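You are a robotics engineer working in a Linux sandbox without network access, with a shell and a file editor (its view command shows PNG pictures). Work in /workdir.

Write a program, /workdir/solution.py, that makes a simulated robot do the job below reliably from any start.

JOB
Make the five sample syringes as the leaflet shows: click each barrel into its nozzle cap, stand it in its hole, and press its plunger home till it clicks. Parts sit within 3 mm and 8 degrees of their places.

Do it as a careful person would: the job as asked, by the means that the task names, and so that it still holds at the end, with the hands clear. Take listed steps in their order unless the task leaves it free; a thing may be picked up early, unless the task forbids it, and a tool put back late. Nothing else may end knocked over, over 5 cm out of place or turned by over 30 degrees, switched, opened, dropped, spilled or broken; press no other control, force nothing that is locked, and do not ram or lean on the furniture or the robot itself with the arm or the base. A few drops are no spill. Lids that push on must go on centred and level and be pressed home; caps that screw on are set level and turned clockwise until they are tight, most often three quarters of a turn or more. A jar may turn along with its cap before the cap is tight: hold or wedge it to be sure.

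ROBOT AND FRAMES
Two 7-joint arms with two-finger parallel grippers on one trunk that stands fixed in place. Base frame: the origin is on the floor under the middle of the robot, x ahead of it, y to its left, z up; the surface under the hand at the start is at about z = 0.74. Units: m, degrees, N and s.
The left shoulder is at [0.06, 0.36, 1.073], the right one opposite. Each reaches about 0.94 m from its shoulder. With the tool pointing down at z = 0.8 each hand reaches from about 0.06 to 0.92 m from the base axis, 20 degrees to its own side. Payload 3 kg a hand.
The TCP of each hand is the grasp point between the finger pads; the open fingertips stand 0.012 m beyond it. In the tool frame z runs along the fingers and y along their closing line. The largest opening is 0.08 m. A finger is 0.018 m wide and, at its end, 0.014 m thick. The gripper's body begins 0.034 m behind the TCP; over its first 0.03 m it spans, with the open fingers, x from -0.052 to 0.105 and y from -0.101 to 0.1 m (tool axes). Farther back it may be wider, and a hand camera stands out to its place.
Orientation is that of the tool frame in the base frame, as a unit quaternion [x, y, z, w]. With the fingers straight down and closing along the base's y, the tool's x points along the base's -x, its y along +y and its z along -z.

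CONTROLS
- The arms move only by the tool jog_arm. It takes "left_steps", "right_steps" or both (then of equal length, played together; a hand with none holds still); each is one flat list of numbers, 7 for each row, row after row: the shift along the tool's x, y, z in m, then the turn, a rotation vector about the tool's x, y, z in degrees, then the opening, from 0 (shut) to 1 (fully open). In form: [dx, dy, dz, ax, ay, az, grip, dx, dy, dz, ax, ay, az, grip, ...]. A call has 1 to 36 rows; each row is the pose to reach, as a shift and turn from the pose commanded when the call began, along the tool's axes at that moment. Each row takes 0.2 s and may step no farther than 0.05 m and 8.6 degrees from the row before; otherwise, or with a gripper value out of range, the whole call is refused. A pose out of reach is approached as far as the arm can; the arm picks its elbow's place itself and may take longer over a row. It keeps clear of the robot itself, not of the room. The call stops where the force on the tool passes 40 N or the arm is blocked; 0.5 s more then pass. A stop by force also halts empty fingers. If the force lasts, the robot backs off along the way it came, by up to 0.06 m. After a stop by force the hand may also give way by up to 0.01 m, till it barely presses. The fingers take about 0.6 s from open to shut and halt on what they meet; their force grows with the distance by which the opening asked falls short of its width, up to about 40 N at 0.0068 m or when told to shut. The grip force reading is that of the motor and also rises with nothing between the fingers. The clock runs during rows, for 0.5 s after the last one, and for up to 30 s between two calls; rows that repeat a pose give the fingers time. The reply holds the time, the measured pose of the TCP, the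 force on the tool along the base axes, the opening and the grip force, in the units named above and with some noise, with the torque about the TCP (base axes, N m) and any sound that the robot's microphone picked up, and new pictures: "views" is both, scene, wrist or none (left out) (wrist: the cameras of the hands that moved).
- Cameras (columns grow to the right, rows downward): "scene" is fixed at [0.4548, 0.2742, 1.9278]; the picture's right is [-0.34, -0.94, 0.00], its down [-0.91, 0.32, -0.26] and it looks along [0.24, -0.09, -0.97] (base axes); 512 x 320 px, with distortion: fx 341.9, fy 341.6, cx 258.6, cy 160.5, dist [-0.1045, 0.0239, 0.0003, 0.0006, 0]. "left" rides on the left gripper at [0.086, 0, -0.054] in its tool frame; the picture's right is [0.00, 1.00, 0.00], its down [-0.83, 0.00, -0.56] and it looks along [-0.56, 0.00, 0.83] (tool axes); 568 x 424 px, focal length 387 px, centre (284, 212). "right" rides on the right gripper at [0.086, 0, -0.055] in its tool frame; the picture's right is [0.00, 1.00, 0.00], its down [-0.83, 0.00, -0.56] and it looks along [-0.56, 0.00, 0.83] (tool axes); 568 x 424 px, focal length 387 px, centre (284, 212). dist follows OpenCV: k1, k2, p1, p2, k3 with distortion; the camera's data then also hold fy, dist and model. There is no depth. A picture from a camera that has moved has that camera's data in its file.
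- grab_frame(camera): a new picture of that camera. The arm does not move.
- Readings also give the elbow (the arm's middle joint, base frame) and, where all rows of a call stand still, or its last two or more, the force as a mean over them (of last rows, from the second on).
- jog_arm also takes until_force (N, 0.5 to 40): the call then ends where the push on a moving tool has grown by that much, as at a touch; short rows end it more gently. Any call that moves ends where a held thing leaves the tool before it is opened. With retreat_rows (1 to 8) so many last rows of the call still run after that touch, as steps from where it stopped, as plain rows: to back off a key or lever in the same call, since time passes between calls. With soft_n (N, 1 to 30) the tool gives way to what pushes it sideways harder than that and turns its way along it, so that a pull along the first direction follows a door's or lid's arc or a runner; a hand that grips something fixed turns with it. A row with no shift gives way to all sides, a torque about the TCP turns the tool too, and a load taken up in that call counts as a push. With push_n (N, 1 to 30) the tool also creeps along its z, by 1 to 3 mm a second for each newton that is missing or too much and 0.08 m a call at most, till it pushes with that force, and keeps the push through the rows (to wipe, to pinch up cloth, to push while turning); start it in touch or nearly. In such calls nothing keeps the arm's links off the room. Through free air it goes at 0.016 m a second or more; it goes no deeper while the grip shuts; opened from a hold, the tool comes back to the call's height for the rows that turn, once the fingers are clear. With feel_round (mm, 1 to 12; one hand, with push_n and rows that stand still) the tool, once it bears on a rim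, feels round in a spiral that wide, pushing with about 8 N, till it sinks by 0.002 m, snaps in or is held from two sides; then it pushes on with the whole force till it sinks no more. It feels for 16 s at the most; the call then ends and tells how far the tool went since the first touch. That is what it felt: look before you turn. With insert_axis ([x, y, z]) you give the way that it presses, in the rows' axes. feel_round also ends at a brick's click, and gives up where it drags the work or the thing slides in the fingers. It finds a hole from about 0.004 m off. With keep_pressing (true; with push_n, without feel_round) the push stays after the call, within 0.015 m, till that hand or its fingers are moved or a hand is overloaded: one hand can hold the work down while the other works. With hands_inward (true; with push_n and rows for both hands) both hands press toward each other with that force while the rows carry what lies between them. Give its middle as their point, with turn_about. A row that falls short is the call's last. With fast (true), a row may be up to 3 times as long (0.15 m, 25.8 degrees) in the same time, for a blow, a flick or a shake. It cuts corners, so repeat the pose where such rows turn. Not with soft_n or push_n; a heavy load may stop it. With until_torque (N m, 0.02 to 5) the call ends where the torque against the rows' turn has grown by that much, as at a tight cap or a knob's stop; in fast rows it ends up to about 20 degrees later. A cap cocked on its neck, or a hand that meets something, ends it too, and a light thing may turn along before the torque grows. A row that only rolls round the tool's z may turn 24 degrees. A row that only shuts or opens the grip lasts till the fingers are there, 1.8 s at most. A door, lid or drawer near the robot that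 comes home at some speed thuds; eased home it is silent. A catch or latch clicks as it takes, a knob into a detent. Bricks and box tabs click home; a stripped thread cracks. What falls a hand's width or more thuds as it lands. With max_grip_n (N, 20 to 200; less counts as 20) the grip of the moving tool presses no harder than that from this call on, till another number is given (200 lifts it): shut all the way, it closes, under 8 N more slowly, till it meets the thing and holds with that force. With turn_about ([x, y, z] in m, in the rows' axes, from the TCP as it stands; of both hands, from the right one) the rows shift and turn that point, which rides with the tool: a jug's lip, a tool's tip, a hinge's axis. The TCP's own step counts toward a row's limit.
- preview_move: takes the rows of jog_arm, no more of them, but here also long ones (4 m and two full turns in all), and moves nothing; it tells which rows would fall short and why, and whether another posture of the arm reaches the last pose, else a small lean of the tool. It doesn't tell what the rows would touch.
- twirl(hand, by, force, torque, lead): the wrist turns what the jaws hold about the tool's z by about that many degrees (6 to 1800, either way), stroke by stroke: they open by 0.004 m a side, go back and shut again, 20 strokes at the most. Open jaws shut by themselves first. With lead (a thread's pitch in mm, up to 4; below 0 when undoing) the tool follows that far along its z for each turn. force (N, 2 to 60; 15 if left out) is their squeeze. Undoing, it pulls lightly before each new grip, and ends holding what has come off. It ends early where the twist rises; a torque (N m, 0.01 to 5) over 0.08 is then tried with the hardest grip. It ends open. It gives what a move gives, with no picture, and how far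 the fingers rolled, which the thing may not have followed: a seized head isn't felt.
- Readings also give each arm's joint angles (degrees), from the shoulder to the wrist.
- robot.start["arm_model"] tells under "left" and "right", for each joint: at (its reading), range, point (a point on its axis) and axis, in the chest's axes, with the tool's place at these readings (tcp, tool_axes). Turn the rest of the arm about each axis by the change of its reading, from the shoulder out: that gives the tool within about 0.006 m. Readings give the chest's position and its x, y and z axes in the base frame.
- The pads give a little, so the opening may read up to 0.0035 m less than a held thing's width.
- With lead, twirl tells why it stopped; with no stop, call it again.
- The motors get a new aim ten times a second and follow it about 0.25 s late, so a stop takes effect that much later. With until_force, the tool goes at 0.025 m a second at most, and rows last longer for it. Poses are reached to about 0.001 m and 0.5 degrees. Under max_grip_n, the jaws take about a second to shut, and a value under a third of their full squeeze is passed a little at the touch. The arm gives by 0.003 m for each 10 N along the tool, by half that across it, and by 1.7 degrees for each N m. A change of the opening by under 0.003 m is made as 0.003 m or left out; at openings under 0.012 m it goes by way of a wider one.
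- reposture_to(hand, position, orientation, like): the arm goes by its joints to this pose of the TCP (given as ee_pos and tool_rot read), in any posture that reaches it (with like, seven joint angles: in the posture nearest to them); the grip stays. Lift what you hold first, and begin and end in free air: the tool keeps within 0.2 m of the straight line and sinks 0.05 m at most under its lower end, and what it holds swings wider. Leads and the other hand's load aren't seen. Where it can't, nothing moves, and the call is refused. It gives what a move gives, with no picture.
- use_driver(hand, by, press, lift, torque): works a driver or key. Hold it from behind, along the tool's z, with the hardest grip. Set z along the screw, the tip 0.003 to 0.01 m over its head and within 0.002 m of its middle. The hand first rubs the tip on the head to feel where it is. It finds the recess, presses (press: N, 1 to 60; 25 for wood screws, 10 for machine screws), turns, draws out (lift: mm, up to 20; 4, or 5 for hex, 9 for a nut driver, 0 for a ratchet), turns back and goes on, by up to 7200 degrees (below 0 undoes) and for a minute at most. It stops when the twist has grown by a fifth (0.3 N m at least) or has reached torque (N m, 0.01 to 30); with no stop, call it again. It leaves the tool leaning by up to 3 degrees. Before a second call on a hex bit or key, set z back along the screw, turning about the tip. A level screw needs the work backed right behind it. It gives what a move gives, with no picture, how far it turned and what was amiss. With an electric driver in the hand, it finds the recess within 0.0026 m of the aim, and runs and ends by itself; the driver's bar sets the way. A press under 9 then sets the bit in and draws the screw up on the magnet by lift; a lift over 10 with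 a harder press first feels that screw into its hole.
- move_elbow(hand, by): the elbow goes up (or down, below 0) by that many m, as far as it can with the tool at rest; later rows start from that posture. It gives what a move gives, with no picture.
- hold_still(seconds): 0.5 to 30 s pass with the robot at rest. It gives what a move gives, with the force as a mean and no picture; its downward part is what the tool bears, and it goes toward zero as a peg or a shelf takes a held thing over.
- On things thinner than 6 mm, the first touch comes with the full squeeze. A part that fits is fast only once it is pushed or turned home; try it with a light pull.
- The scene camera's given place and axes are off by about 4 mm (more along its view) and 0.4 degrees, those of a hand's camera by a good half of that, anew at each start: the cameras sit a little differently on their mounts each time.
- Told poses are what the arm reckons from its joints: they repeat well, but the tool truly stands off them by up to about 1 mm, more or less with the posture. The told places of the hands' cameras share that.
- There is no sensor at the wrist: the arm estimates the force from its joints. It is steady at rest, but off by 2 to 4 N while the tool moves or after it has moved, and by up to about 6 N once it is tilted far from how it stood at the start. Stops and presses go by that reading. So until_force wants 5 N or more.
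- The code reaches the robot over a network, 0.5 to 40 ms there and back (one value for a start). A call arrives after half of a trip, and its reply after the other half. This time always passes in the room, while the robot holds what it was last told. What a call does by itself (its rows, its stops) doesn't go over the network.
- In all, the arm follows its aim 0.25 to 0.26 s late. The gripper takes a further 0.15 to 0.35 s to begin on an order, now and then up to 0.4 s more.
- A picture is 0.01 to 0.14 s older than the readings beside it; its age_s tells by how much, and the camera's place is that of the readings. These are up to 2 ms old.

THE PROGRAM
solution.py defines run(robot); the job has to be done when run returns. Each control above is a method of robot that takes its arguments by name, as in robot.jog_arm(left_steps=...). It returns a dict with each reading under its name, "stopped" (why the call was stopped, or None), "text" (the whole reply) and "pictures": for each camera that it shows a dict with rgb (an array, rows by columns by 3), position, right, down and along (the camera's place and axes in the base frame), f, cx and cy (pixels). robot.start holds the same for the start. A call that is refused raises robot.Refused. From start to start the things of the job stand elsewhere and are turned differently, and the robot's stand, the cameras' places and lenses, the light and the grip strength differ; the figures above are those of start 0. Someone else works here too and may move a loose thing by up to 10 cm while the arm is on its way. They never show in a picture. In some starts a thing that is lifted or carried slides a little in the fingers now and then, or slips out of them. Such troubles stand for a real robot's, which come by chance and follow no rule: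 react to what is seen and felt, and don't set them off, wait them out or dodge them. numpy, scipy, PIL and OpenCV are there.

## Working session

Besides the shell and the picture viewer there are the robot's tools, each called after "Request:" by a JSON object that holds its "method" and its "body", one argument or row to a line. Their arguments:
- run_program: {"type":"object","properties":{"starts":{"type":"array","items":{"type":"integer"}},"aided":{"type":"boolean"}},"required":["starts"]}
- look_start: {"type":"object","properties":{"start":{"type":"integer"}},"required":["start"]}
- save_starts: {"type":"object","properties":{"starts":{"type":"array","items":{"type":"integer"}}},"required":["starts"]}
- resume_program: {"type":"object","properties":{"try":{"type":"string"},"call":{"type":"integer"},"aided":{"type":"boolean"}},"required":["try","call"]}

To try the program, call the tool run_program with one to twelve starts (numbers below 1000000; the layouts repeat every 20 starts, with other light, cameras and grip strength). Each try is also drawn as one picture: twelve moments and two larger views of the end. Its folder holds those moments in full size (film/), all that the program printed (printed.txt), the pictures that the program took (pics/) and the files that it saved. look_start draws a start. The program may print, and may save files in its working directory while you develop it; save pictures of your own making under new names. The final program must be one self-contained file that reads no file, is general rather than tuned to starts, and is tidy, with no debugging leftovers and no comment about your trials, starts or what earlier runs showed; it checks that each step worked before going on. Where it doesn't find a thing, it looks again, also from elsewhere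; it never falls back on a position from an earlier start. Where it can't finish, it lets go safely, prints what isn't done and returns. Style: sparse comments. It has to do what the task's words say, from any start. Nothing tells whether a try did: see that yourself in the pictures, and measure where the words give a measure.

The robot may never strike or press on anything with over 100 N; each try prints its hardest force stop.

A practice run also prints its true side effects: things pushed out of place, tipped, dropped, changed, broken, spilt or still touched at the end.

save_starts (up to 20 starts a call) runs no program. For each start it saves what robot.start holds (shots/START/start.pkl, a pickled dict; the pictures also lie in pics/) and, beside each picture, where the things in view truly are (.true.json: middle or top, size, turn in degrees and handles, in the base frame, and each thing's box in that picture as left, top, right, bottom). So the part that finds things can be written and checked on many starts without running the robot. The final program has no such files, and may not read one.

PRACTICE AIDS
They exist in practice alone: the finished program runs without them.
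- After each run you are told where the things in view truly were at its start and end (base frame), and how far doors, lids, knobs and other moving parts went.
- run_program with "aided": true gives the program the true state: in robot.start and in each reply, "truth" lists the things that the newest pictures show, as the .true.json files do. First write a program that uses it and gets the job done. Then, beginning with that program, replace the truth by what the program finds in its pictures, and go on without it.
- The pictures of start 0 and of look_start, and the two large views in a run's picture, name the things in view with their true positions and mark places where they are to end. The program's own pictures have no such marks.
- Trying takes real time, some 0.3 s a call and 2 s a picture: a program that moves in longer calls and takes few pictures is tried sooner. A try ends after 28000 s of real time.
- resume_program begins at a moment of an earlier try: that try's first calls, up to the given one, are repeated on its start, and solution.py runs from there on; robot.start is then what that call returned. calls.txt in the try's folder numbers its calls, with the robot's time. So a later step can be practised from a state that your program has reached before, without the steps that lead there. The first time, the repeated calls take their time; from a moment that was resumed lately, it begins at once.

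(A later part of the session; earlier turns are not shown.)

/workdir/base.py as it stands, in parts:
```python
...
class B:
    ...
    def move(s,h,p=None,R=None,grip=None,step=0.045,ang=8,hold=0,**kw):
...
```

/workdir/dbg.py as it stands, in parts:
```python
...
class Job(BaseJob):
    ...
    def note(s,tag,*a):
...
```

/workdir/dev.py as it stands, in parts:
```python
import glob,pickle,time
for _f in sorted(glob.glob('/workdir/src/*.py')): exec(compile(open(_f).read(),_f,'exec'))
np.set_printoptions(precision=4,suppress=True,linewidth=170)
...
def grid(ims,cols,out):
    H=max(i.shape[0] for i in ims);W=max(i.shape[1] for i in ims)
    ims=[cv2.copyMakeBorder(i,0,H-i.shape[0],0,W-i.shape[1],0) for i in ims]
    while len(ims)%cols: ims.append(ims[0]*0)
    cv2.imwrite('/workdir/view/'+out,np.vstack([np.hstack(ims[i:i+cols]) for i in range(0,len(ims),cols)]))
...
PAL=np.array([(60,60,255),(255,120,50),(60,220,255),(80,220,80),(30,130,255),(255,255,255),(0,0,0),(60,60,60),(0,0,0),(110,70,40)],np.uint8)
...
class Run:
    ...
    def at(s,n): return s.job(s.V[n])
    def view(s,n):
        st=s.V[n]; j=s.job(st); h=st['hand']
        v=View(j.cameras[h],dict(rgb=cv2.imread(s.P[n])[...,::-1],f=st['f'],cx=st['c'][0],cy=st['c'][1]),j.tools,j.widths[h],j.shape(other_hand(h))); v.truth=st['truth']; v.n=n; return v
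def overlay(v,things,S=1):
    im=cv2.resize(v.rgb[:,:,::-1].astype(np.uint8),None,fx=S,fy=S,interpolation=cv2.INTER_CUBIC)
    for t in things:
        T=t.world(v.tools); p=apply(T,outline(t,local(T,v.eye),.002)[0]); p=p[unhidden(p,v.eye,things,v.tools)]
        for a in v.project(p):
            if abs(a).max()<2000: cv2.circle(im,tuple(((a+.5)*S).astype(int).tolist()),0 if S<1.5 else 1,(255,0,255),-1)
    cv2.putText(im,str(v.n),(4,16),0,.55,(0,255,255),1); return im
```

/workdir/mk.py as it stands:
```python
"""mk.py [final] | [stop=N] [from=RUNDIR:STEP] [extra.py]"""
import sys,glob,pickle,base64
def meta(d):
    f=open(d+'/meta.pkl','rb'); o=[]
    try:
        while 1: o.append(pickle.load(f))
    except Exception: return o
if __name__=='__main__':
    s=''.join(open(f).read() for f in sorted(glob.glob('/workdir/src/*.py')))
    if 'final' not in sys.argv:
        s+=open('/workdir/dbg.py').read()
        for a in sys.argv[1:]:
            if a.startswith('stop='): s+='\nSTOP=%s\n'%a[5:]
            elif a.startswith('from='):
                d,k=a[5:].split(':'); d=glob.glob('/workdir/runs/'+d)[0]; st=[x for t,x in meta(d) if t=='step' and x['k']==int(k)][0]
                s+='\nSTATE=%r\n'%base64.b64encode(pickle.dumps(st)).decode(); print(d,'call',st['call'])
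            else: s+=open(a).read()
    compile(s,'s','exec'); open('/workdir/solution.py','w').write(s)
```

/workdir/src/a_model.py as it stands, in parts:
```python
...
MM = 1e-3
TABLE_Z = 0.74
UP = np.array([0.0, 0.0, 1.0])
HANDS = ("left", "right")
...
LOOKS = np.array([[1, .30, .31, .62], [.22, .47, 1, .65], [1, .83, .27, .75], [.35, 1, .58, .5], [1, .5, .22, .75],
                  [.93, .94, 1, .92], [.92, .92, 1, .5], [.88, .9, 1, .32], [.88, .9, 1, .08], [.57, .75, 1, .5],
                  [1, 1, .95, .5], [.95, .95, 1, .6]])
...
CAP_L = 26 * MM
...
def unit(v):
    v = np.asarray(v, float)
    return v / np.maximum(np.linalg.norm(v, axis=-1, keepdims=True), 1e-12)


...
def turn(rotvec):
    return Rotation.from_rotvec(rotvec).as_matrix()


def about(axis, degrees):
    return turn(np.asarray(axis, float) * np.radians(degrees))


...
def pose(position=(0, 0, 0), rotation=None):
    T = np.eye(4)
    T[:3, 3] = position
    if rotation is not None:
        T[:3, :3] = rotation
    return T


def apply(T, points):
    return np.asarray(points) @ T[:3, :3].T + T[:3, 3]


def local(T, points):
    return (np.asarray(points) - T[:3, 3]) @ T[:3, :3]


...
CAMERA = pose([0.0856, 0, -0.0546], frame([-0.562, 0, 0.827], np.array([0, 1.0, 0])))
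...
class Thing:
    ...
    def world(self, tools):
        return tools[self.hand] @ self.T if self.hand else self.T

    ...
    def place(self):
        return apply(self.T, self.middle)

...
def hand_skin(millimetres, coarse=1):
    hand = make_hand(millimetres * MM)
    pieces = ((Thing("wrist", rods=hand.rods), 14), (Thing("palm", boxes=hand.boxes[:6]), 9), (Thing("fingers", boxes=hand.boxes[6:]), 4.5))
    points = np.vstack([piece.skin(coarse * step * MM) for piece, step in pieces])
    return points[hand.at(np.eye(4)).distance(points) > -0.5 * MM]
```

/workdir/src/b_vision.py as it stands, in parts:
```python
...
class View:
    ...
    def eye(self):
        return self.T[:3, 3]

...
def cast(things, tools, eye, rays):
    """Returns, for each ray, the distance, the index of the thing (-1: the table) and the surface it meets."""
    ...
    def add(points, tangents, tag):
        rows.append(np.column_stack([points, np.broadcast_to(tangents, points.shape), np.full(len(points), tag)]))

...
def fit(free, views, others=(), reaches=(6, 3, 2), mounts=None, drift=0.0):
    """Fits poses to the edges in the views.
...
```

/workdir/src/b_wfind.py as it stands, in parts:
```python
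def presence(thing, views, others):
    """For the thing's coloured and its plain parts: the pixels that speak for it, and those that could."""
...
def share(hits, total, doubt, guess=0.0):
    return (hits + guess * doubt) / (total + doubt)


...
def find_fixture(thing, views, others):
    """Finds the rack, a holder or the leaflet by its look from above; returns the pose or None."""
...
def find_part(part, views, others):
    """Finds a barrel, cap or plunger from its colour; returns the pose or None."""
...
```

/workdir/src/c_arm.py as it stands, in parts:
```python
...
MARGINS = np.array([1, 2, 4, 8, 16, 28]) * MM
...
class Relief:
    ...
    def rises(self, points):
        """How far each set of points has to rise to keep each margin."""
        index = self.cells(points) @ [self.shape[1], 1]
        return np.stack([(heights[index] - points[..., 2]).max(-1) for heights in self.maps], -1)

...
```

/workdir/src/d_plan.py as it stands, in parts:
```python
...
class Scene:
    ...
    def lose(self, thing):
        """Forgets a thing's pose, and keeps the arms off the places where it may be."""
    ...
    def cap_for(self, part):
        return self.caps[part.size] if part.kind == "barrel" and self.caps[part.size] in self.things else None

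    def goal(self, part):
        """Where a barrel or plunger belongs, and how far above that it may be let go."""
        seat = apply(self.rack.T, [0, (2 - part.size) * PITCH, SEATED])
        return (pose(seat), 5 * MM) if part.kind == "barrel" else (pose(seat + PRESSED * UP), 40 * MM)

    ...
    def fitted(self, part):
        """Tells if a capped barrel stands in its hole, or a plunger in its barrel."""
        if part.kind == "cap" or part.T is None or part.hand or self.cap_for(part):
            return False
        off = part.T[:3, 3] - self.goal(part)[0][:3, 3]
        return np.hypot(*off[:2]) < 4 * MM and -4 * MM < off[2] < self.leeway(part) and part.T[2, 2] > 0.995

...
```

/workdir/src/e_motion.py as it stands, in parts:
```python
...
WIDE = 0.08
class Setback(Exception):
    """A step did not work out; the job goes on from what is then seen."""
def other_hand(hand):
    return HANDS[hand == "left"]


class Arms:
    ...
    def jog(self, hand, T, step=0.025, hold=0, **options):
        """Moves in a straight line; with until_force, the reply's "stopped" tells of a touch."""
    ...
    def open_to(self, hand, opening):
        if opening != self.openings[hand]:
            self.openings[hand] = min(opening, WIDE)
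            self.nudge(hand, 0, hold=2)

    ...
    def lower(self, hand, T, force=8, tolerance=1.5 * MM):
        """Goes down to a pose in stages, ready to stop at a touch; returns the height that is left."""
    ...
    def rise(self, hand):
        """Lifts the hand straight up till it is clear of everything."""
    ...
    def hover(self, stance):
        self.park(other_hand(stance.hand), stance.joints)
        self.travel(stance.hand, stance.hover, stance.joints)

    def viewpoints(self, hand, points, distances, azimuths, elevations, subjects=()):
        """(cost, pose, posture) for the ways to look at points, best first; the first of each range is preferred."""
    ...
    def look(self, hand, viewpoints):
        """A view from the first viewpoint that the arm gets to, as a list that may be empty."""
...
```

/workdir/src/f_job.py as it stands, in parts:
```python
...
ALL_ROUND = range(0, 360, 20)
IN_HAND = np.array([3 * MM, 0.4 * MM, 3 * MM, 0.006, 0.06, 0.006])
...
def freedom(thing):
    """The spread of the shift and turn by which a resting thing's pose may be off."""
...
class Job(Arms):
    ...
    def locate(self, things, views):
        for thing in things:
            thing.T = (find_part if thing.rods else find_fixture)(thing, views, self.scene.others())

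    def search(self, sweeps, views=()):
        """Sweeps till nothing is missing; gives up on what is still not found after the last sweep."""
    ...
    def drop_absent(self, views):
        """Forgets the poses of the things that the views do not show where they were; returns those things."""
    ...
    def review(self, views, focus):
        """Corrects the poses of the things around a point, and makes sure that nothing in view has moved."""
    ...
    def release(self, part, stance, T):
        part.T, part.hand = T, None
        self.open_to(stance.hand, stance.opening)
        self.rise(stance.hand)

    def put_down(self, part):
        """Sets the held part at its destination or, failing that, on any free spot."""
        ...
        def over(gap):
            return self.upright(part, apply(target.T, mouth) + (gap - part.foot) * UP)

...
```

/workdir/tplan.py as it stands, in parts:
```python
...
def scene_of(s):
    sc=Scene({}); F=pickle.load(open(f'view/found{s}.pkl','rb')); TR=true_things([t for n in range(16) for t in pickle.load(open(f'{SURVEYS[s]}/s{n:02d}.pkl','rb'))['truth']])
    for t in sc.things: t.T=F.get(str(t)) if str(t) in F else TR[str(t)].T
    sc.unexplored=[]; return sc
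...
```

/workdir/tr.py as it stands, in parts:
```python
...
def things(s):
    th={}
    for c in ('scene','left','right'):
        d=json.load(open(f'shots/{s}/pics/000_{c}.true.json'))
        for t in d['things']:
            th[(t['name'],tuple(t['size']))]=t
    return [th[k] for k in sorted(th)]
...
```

```bash
cd /workdir && python - <<'E'
import re,glob,numpy as np
o=[]
for f in glob.glob('runs/011*/log.txt'):
    L=[l for l in open(f) if not l.startswith('      ')]
    for i,l in enumerate(L):
        if 'aligned' in l:
            v=[float(x) for x in re.findall(r'-?\d+\.\d*',l)]
            o.append((round(np.hypot(*v[:2]),2),L[i-1].split('[')[0][7:],L[i+1].strip()[:40]))
for x in sorted(o)[::-1][:14]: print(x)
E
grep -B12 -A3 'did not go into' runs/011_start7/log.txt | cut -c1-180;  grep -B9 -m1 'slipped' runs/011_start6/log.txt | cut -c1-150; grep -B7 'not where' runs/011_start[46]/log.txt | cut -c24-150; grep -h -B1 'no clear way' runs/011*/log.txt | grep -v -e '--' -e SETB | cut -c1-70 | awk 'NR%3==1'
```

```text
(np.float64(2.04), '60 ml barrel 60 ml cap ', 'SETBACK the nozzle of the 60 ml barrel m')
(np.float64(1.87), '60 ml barrel rack ', 'inserted 60 ml barrel 0.0312 0.0')
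(np.float64(1.76), '20 ml barrel rack ', 'inserted 20 ml barrel 0.0006 0.0')
(np.float64(1.62), '10 ml barrel 10 ml cap ', 'push 22 snap')
(np.float64(1.42), '20 ml barrel rack ', 'inserted 20 ml barrel 0.0002 0.0')
(np.float64(1.38), '60 ml plunger 60 ml barrel ', 'inserted 60 ml plunger -0.0002 0.0228')
(np.float64(1.36), '20 ml barrel 20 ml cap ', 'push 22 snap')
(np.float64(1.23), '30 ml barrel 30 ml cap ', 'push 22 None')
(np.float64(1.21), '5 ml barrel 5 ml cap ', 'push 22 snap')
(np.float64(1.15), '20 ml plunger 20 ml barrel ', 'inserted 20 ml plunger 0.0005 0.0206')
(np.float64(1.05), '5 ml barrel rack ', 'inserted 5 ml barrel 0.0003 0.005')
(np.float64(1.03), '30 ml barrel 30 ml cap ', 'push 22 None')
(np.float64(1.01), '60 ml barrel rack ', 'inserted 60 ml barrel 0.0005 0.0')
(np.float64(0.9), '20 ml barrel 20 ml cap ', 'push 22 snap')
  hold 60 ml barrel q 0.65 foot [ 0.65 -0.25  0.02] ang 0.6 y 0.1
  line 60 ml barrel rack [75, 76, 77] [306. 440.] [282. 353.] corr [ 0.86 -1.16  2.92] foot [ 0.61 -0.25  0.04] target [730.56 -50.45 740.32] [-0. -0.]
      c424 jog r [ 731.  -162.1  942.9] F [-3.0, -0.8, -0.6] w 0.0296   
      c425 jog r [ 730.9 -162.6  941.7] F [-4.1, -1.3, -0.4] w 0.0296   
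      c426 jog r [ 730.9 -161.2  938.8] F [-3.5, -2.5, -0.6] w 0.0296   
      c427 jog r [ 730.1 -162.5  938.5] F [-3.1, -0.4, 0.8] w 0.0296   
      c428 jog r [ 730.2 -162.7  938.4] F [-1.6, -1.7, 0.4] w 0.0296   
      c429 jog r [ 731.4 -162.2  937.9] F [-3.0, -2.4, -0.3] w 0.0296   
  aligned [1.83 0.38 1.49] [-0.44 -0.17]
      c430 jog r [ 730.6 -162.3  909.2] F [-3.7, -1.6, 0.4] w 0.0296 11  stopped in row 9 (right hand): the force on the tool changed by as much as was asked; the commanded pose no
      c432 jog r [ 730.8 -162.2  909. ] F [-4.3, -2.1, -1.3] w 0.0296 11  stopped in row 3 (right hand): the force on the tool changed by as much as was asked; the commanded pose n
  inserted 60 ml barrel 0.0312 0.0
  SETBACK the 60 ml barrel did not go into the rack
STEP 18 call 433 clock 620.5 cpu 73 held 60 ml barrel
      c434 rep l [ 419.5  419.8 1099.9] F [0.7, -0.5, 1.7] w 0.0798   
      c435 jog r [ 730.9 -161.5  923.6] F [-3.8, 0.5, -0.6] w 0.0296   
      c409 jog l [634.9 610.2 801.3] F [-1.7, 0.7, 1.2] w 0.0326   
      c410 jog l [635.5 611.2 767. ] F [-2.7, 0.0, 1.9] w 0.0326 8  
      c411 jog l [634.4 610.9 759.2] F [-1.7, 0.5, 1.0] w 0.0326 8  
      c412 jog l [634.4 611.  759.1] F [-2.8, -0.6, 0.1] w 0.0248   
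      c413 jog l [634.4 611.  759.2] F [-2.7, -0.5, 0.1] w 0.0248   
STEP 21 call 413 clock 615.8 cpu 74 held 30 ml barrel
      c414 rep r [ 340.5 -540.1 1120.1] F [1.0, 0.4, -1.7] w 0.0801   
      c415 jog l [634.4 611.  759.2] F [-2.2, -1.1, 1.4] w 0.0248   
      c416 rep l [634.9 610.1 846.7] F [-2.3, -0.3, 1.0] w 0.0   stopped (left hand): the held thing left the tool; the commanded pose is now the meas
  SETBACK the 30 ml barrel slipped out of the fingers
-      c672 jog l [653.3 347.6 914. ] F [1.4, 2.1, 1.0] w 0.08   
-      pic 114 left
-STEP 34 call 674 clock 1013.5 cpu 118 held None
-  plan 8.6 60 ml plunger right 20 [ 0.68 -0.07  0.81] [ 0.72 -0.59]
-      c675 rep l [ 419.2  420.2 1099.9] F [1.1, 0.6, -0.5] w 0.08   
-      c676 rep r [641.3 -96.  964.7] F [-0.4, 0.5, -0.5] w 0.08   
-      pic 115 right
:  SETBACK the 60 ml plunger is not where it was

-      c428 rep l [ 761.9  467.2 1048.1] F [-2.2, 3.3, -0.5] w 0.0801   
-      pic 77 left
-STEP 23 call 430 clock 641.6 cpu 78 held None
-  plan 1.7 30 ml barrel left 37 [0.64 0.6  0.76] 
-      c431 rep l [ 646.5 -137.7  949.2] F [0.6, 3.0, -0.6] w 0.0801   
-      c432 rep l [ 646.9 -137.1  910.8] F [0.2, 1.7, 0.2] w 0.0801   
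-      pic 78 left
:  SETBACK the 60 ml barrel is not where it was
      c195 jog l [640.8 712.6 761.1] F [-2.4, -1.8, -3.1] w 0.0248   
      pic 83 left
      c645 jog r [ 520.1 -155.9  861.1] F [-1.5, -0.8, 6.2] w 0.0248  
      c96 jog l [598.7 356.  763.1] F [0.6, 1.7, 1.3] w 0.0297   
      c733 jog l [634.3 364.7 760. ] F [1.7, 1.0, 2.5] w 0.0249   
      c380 jog l [621.4 611.6 760.3] F [-0.8, 1.3, 1.2] w 0.0248   
      c592 jog l [599.9 621.8 759.8] F [-1.5, 1.1, -0.2] w 0.0252   
      c963 jog r [ 849.  -201.7  802.7] F [-0.5, -0.6, -1.3] w 0.0092 
      c1054 jog r [ 848.6 -478.2  835. ] F [-0.5, -1.1, 0.4] w 0.0168 
      c1081 jog r [ 717.9 -589.2  835.2] F [-1.1, -0.2, 2.3] w 0.0168 
      c1108 jog r [ 717.9 -589.6  835. ] F [1.1, -1.3, 0.5] w 0.0168  
```

```bash
cd /workdir && python - <<'E'
from dev import *
o=[]
for d,n,name in(('011_start4',115,'60 ml plunger'),('011_start6',78,'60 ml barrel')):
    R=Run(d); v=R.view(n); j=R.at(n); print(presence(j.by[name],[v],j.scene.known))
    o+=[overlay(v,j.scene.known),PAL[v.surfaces]]
grid(o,2,'a.png')
E
```

```text
[[ 641.62 1653.65]
 [3889.39 1653.65]]
[[    0.   10007.33]
 [  170.48 10024.38]]
```

View /workdir/view/a.png

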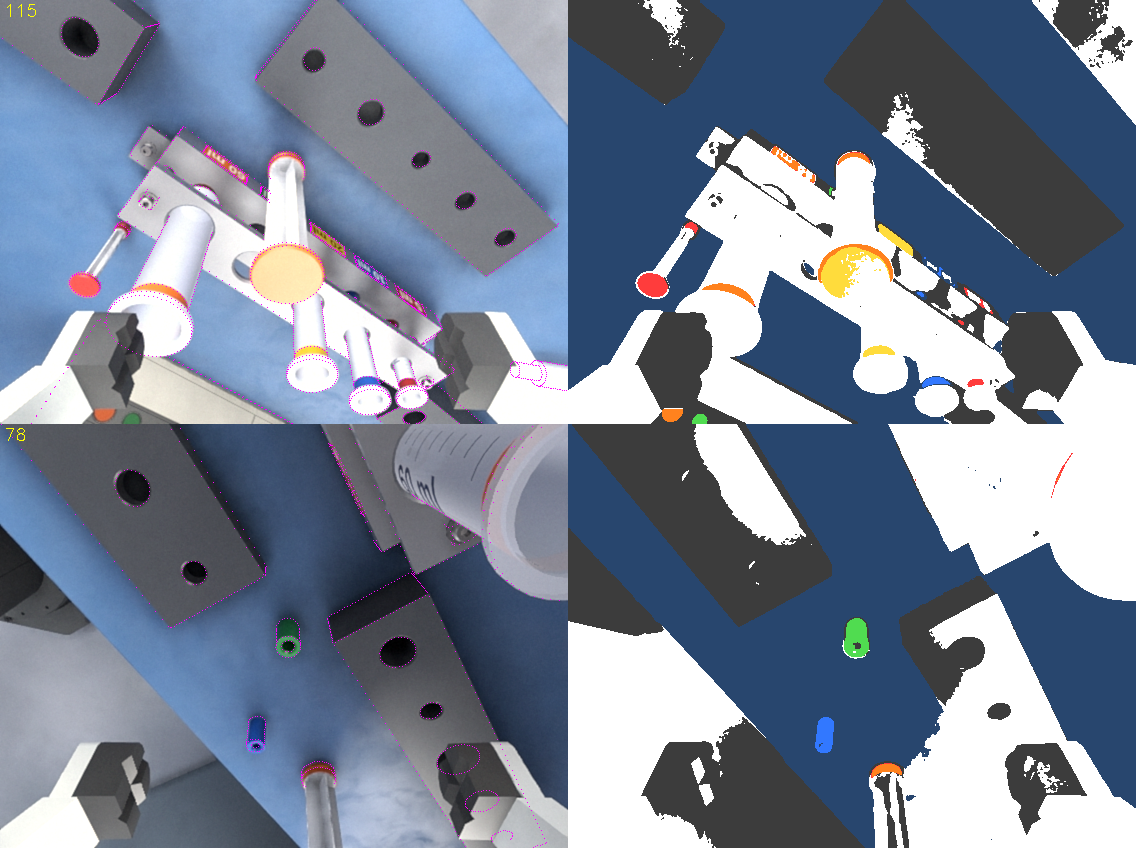

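```bash
cd /workdir && cat > ed.py <<'E'
class F:
    def __init__(s,p): s.p='/workdir/src/'+p+'.py'; s.s=open(s.p).read()
    def r(s,a,b):
        assert s.s.count(a)==1,(s.s.count(a),a); s.s=s.s.replace(a,b); s.w()
    def between(s,a,b,new):
        assert s.s.count(a)==1,(s.s.count(a),a); i=s.s.index(a); j=s.s.index(b,i); s.s=s.s[:i]+new+s.s[j:]; s.w()
    def w(s): open(s.p,'w').write(s.s)
E
python - <<'E'
from ed import F
f=F('c_arm')
f.r('''    def clears_arm(''','''    def headroom(self, points):
        """Like rises, but the margins are also kept from the table."""
        return np.maximum(self.rises(points), TABLE_Z + MARGINS - points[..., 2].min(-1)[..., None])

    def clears_arm(''')
f=F('e_motion')
f.r("rises = self.scene.relief().rises(apply(self.tools[hand], self.skin(hand)))","rises = self.scene.relief().headroom(apply(self.tools[hand], self.skin(hand)))")
f.r("relief.rises(points)[:, -2].max()","relief.headroom(points)[:, -2].max()")
f.r('''        self.tools, self.widths, self.joints = {}, {}, {}''','''        self.tools, self.aims, self.widths, self.joints = {}, {}, {}, {}''')
f.r('''        self.read(start)

    def read(self, reply):
        for hand in HANDS:
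            self.tools[hand] = pose(reply[f"{hand}_ee_pos"], Rotation.from_quat(reply[f"{hand}_tool_rot"]).as_matrix())
            self.widths[hand], self.joints[hand] = reply[f"{hand}_width"], np.array(reply[f"{hand}_joint angles"])
''','''        self.read(start)
        self.aims.update(self.tools)

    def read(self, reply, moved=None, aim=None):
        for hand in HANDS:
            self.tools[hand] = pose(reply[f"{hand}_ee_pos"], Rotation.from_quat(reply[f"{hand}_tool_rot"]).as_matrix())
            self.widths[hand], self.joints[hand] = reply[f"{hand}_width"], np.array(reply[f"{hand}_joint angles"])
        if moved:
            # The joints stick a little, so a full correction overshoots: the next move makes up for part of the miss.
            shift, twist = difference(aim, self.tools[moved])
            trust = 1 if reply["stopped"] or np.linalg.norm(shift) > 0.02 else 0.35
            self.aims[moved] = aim @ pose(trust * shift, turn(np.radians(trust * twist)))
''')
f.r('''        move = np.linalg.inv(self.tools[hand]) @ T
        shift, twist = move[:3, 3], Rotation.from_matrix(move[:3, :3]).as_rotvec(degrees=True)
''','''        shift, twist = difference(self.aims[hand], T)
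''')
f.r('''np.ravel(rows).tolist()}, **options))''','''np.ravel(rows).tolist()}, **options), hand, T)''')
f.r("return self.jog(hand, shifted(self.tools[hand], shift), **options)","return self.jog(hand, shifted(self.aims[hand], shift), **options)")
f.r('if self.read(reply)["stopped"]:','if self.read(reply, hand, T)["stopped"]:')
f.r("top = shifted(self.tools[hand], rises[-1] * UP)","top = self.level(hand, rises[-1])")
f.r('''    def wait(self):''','''    def level(self, hand, rise):
        """The pose straight over or under the hand's aim, that far above where the hand is."""
        return shifted(self.aims[hand], (self.tools[hand][2, 3] + rise - self.aims[hand][2, 3]) * UP)

    def wait(self):''')
f.r('''    def picture(self, hand):''','''    def widest(self, T, opening, part, margin=2):
        """The widest opening from `opening` up at which a hand keeps one of MARGINS from all but the part."""
        relief = self.scene.relief(part)
        wider = [w for w in range(80, round(opening / MM), -4) if relief.rises(apply(T, finger_skin(w)))[margin] <= 0.5 * MM]
        return wider[0] * MM if wider else opening

    def picture(self, hand):''')
f.r('''        wider = [w for w in range(80, round(opening / MM), -4) if relief.rises(apply(T, finger_skin(w)))[margin] <= 0.5 * MM]
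        return wider[0] * MM if wider else opening
''','''        for width in range(2 * int(opening / MM / 2) + 2, 81, 2):
            skin = hand_skin(width)
            if relief.rises(apply(T, skin[skin[:, 2] > -0.033]))[margin] > 1 * MM:
                break
            opening = width * MM
        return opening
''')
f=F('a_model')
f.r('''def shifted(''','''def difference(A, B):
    """The shift and the rotation vector in degrees, along the axes of A, that lead from pose A to B."""
    return local(A, B[:3, 3]), Rotation.from_matrix(A[:3, :3].T @ B[:3, :3]).as_rotvec(degrees=True)


def shifted(''')
f=F('d_plan')
f.r("opening = 2 * max(r for _, _, r, _ in part.rods) + 7 * MM if steep else","opening = 2 * max(r for _, _, r, _ in part.rods) + (13 if slack else 7) * MM if steep else")
f=F('b_wfind')
f.r('''def find_part(part, views, others):
    """Finds a barrel, cap or plunger from its colour; returns the pose or None."""''','''def find_part(part, views, others, hunches=()):
    """Finds a barrel, cap or plunger from its colour or near one of some likely poses; returns the pose or None."""''')
f.r('''    for guesses in sorted(filter(None, groups), key=lambda g: -g[0][0])[:8]:''','''    for guesses in [[(1, T) for T in hunches]] + sorted(filter(None, groups), key=lambda g: -g[0][0])[:8]:''')
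f=F('f_job')
f.between("    def locate(self","    def search(",'''    def locate(self, things, views):
        scene = self.scene
        for thing in things:
            if thing.boxes:
                thing.T = find_fixture(thing, views, scene.others())
            else:
                seats = [shifted(scene.goal(thing)[0], rise * MM * UP) for rise in (0, 16)] if thing in self.inserted else []
                thing.T = find_part(thing, views, scene.others(), seats)

''')
f.r("        self.fumbles = 0\n\n    # Finding","        self.fumbles = 0\n        self.inserted = set()\n\n    # Finding")
f.between("    def drop_absent(","    def review(",'''    def drop_absent(self, views, also=()):
        """Forgets the poses of the movable things that the views do not show where they were; returns those things."""
        scene, gone = self.scene, []
        for thing in scene.others(scene.rack):
            if thing.rods and ((scene.fitted(thing) and thing not in also) or likeness(thing, views, scene.known) > 0.3):
                continue
            trial, others = thing.at(thing.T), [t for t in scene.known if t is not thing]
            met = fit({trial: freedom(thing)}, views, others, (5, 2), drift=0.5 * MM)[trial]
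            if share(*met, 4 if thing.rods else 15, 1) < (0.5 if thing.rods else 0.25):
                gone.append(thing)
        for thing in gone:
            scene.lose(thing)
        return gone

''')
f.between("    def check_hold(","    # Handling parts",'''    def fit_hold(self, part, views, tilts, slides):
        """Fits the held part's pose from several swings and slides in the fingers; tells if one of them matched."""
        others, results = self.scene.others(), []
        for tilt, slide in itertools.product(tilts, slides):
            trial = part.at(pose(4 * MM * UP, about([0, 1, 0], tilt)) @ shifted(part.T, -4 * MM * UP) @ pose(slide * MM * UP))
            trial.hand = part.hand
            if not results or likeness(trial, views, others, 400) > 0.25:
                met = fit({trial: IN_HAND}, views, others, (10, 5, 2), drift=[1 * MM * (v.hand != part.hand) for v in views])[trial]
                results.append((share(*met, 10) * likeness(trial, views, others, 100) + 0.05 * (not results), trial.T))
        quality, T = max(results, key=lambda r: r[0])
        self.note('hold', part, T, quality)
        if quality > 0.4:
            part.T = T
        return quality > 0.4

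    def check_hold(self, part):
        """Finds how the part sits in the fingers; tells if it has slid or swung there."""
        hand, watcher, before = part.hand, other_hand(part.hand), part.T
        views = [self.picture(hand)]
        if not self.fit_hold(part, views, [0], SLIDES):
            grasp, side = self.tools[hand][:3, 3], self.tools[hand][:3, 1]
            options = self.viewpoints(watcher, grasp - UP * np.linspace(0.01, 0.06, 6)[:, None], (0.3, 0.38, 0.46, 0.55), ALL_ROUND, (25, 12, 40), [part])
            views += self.look(watcher, sorted(options, key=lambda o: o[0] - 4 * abs((o[1] @ CAMERA)[:3, 2] @ side)))
            if not self.fit_hold(part, views, sorted(range(-112, 113, 7), key=abs), (0, -7, 7)):
                self.fumbles += 1
                if self.fumbles < 3:
                    raise Setback(f"the {part} is not seen in the fingers")
        return np.linalg.norm(part.T[:3, 3] - before[:3, 3]) > 0.012

''')
f.r("IN_HAND =","SLIDES = (0, 4, -4, 9, -9, 15, -15)\nIN_HAND =")
f.r("        self.open_to(hand, pick.opening)\n        left =","        self.open_to(hand, min(self.widest(pick.T, pick.opening, part, 3), pick.opening + 0.012))\n        left =")
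f.r("            self.open_to(hand, pick.opening)\n            self.rise(hand)\n","            self.release(part, pick, part.T)\n")
f.between("    def release(","    def put_down(",'''    def release(self, part, stance, T):
        """Opens as wide as there is room, so that no flange or disc stays hooked on a finger, and lifts the hand."""
        hand = stance.hand
        part.T, part.hand = T, None
        self.open_to(hand, min(self.widest(self.tools[hand], stance.opening, part), stance.opening + 0.016 * (not stance.grip.pinch)))
        self.rise(hand)
        self.open_to(hand, self.widest(self.tools[hand], self.openings[hand], None, 3))

''')
f.r("            self.check_hold(part, [self.picture(hand)])\n        grip =","            self.check_hold(part)\n        grip =")
f.r('''        self.hover(put)
''','''        self.hover(put)
        if not self.grip.pinch and self.check_hold(part):
            raise Setback(f"the {part} has shifted in the fingers")
''')
f.r('''        self.check_hold(part, [self.picture(hand)])
        loose =''','''        if self.check_hold(part):
            raise Setback(f"the {part} has shifted in the fingers")
        loose =''')
f.r('''            self.check_hold(part, views)
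''','''            if not self.fit_hold(part, views, [0], SLIDES):
                raise Setback(f"the {part} is not seen over the {target}")
''')
f.r("if target in self.drop_absent(views):","if target in self.drop_absent(views, [target]):")
f.between("        for k, gap in enumerate((7,","        self.note('aligned'",'''        for tolerance in (0.45, 0.5, 0.6, 0.7, 0.8):
            self.jog(hand, over(5.5 * MM), step=0.004)
            self.jog(hand, over(1.8 * MM), step=0.002, hold=1)
            if np.linalg.norm(part.world(self.tools)[:2, 3] - apply(target.T, mouth)[:2]) < tolerance * MM:
                break
''')
f.r("shifted(self.tools[hand], (cap.T[2, 3] + CAP_L - 3.5 * MM - barrel.world(self.tools)[2, 3]) * UP)","self.level(hand, cap.T[2, 3] + CAP_L - 3.5 * MM - barrel.world(self.tools)[2, 3])")
f.r("shifted(self.tools[hand], (goal[2, 3] + early - part.world(self.tools)[2, 3]) * UP)","self.level(hand, goal[2, 3] + early - part.world(self.tools)[2, 3])")
f.r("        self.release(part, stance, goal if","        self.inserted.add(part)\n        self.release(part, stance, goal if")
f.r("if self.drop_absent(views) or not all(","if self.drop_absent(views, parts) or not all(")
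f.r('''        self.open_to(hand, 0)
        if self.lower(hand, shifted(stance.T, 3''','''        self.open_to(hand, 0)
        if self.widths[hand] > 2 * MM:
            self.open_to(hand, WIDE)
            raise Setback("the fingers are not empty")
        if self.lower(hand, shifted(stance.T, 3''')
f=F('b_wfind')
f.r('''def overhead(''','''def likeness(part, views, others, doubt=25):
    """From 0 to 1: how well the views agree with the part's colours, or do not speak against them."""
    return share(*presence(part, views, others), np.array([doubt, 200]), 1).prod()


def overhead(''')
E
cat >> dev.py <<'E'
def topview(things,c,R=.17,N=400,extra=()):
    g=np.linspace(R,-R,N); P=np.dstack([*np.meshgrid(c[0]+g,c[1]+g,indexing='ij'),np.full((N,N),.74)]).reshape(-1,3); eye=np.array([c[0],c[1],50.])
    rays=unit(P-eye); d,o,s=cast(list(things)+list(extra),None,eye,rays); z=eye[2]+d*rays[:,2]
    im=(LOOKS[s,:3]*LOOKS[s,3:]*255*np.clip(.8+(z[:,None]-.74)*5,0,1.3)).clip(0,255).reshape(N,N,3)[...,::-1].astype(np.uint8).copy(); return im
E
python - <<'E'
from tplan import *
o=[]
for s,n in((1,'5 ml plunger'),(11,'20 ml barrel'),(11,'30 ml barrel'),(13,'20 ml plunger'),(16,'5 ml barrel'),(16,'20 ml barrel'),(3,'5 ml barrel'),(19,'5 ml barrel'),(16,'5 ml cap')):
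    sc=scene_of(s); t=[x for x in sc.things if str(x)==n][0]; im=topview(sc.things,t.place); cv2.putText(im,f'{s} {n} {t.place[:2]}',(4,16),0,.5,(0,255,255),1); o.append(im)
    if sc.cap_for(t): print(s,n,sc.cap_for(t).place,sc.cap_for(t).T[:3,2])
grid(o,3,'a.png')
E
```

```text
11 20 ml barrel [0.68 0.02 0.75] [0. 0. 1.]
11 30 ml barrel [0.72 0.34 0.75] [0.08 1.   0.  ]
16 5 ml barrel [0.57 0.3  0.75] [0. 0. 1.]
16 20 ml barrel [0.66 0.12 0.75] [ 0.85 -0.53  0.  ]
3 5 ml barrel [0.54 0.31 0.75] [0. 0. 1.]
19 5 ml barrel [ 0.78 -0.15  0.75] [0. 0. 1.]
```

View /workdir/view/a.png

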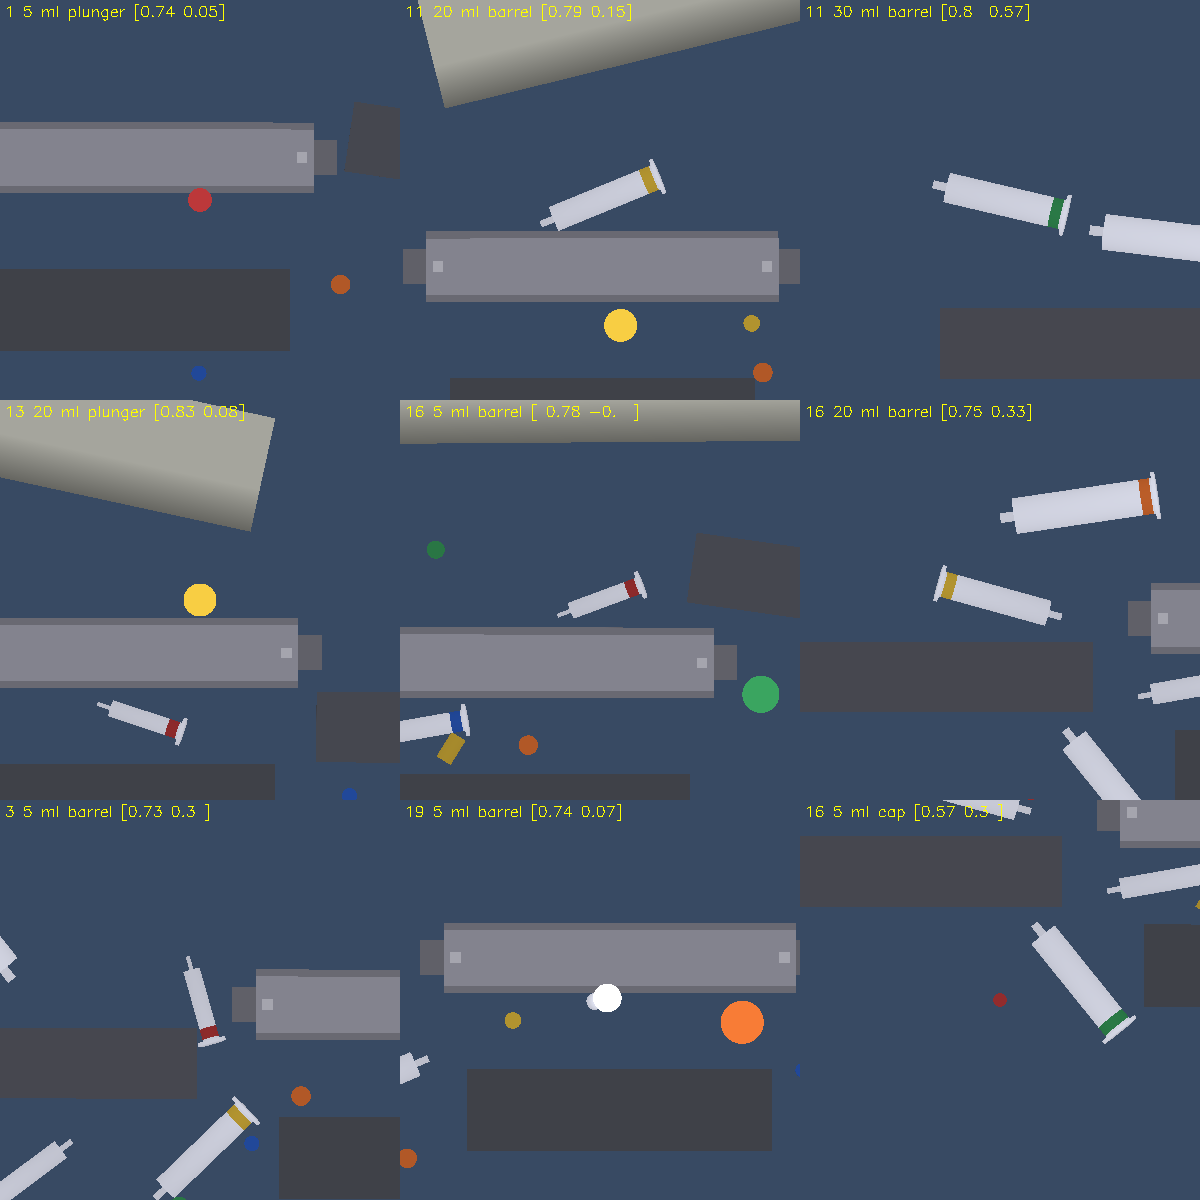

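```bash
cd /workdir && wc -l src/*.py && cat mk.py ed.py
```

```text
  237 src/a_model.py
  262 src/b_vision.py
  232 src/b_wfind.py
  123 src/c_arm.py
  339 src/d_plan.py
  252 src/e_motion.py
  441 src/f_job.py
 1886 total
"""mk.py [final] | [stop=N] [from=RUNDIR:STEP] [extra.py]"""
import sys,glob,pickle,base64
def meta(d):
    f=open(d+'/meta.pkl','rb'); o=[]
    try:
        while 1: o.append(pickle.load(f))
    except Exception: return o
if __name__=='__main__':
    s=''.join(open(f).read() for f in sorted(glob.glob('/workdir/src/*.py')))
    if 'final' not in sys.argv:
        s+=open('/workdir/dbg.py').read()
        for a in sys.argv[1:]:
            if a.startswith('stop='): s+='\nSTOP=%s\n'%a[5:]
            elif a.startswith('from='):
                d,k=a[5:].split(':'); d=glob.glob('/workdir/runs/'+d)[0]; st=[x for t,x in meta(d) if t=='step' and x['k']==int(k)][0]
                s+='\nSTATE=%r\n'%base64.b64encode(pickle.dumps(st)).decode(); print(d,'call',st['call'])
            else: s+=open(a).read()
    compile(s,'s','exec'); open('/workdir/solution.py','w').write(s)
class F:
    def __init__(s,p): s.p='/workdir/src/'+p+'.py'; s.s=open(s.p).read()
    def r(s,a,b):
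        assert s.s.count(a)==1,(s.s.count(a),a); s.s=s.s.replace(a,b); s.w()
    def between(s,a,b,new):
        assert s.s.count(a)==1,(s.s.count(a),a); i=s.s.index(a); j=s.s.index(b,i); s.s=s.s[:i]+new+s.s[j:]; s.w()
    def w(s): open(s.p,'w').write(s.s)
```

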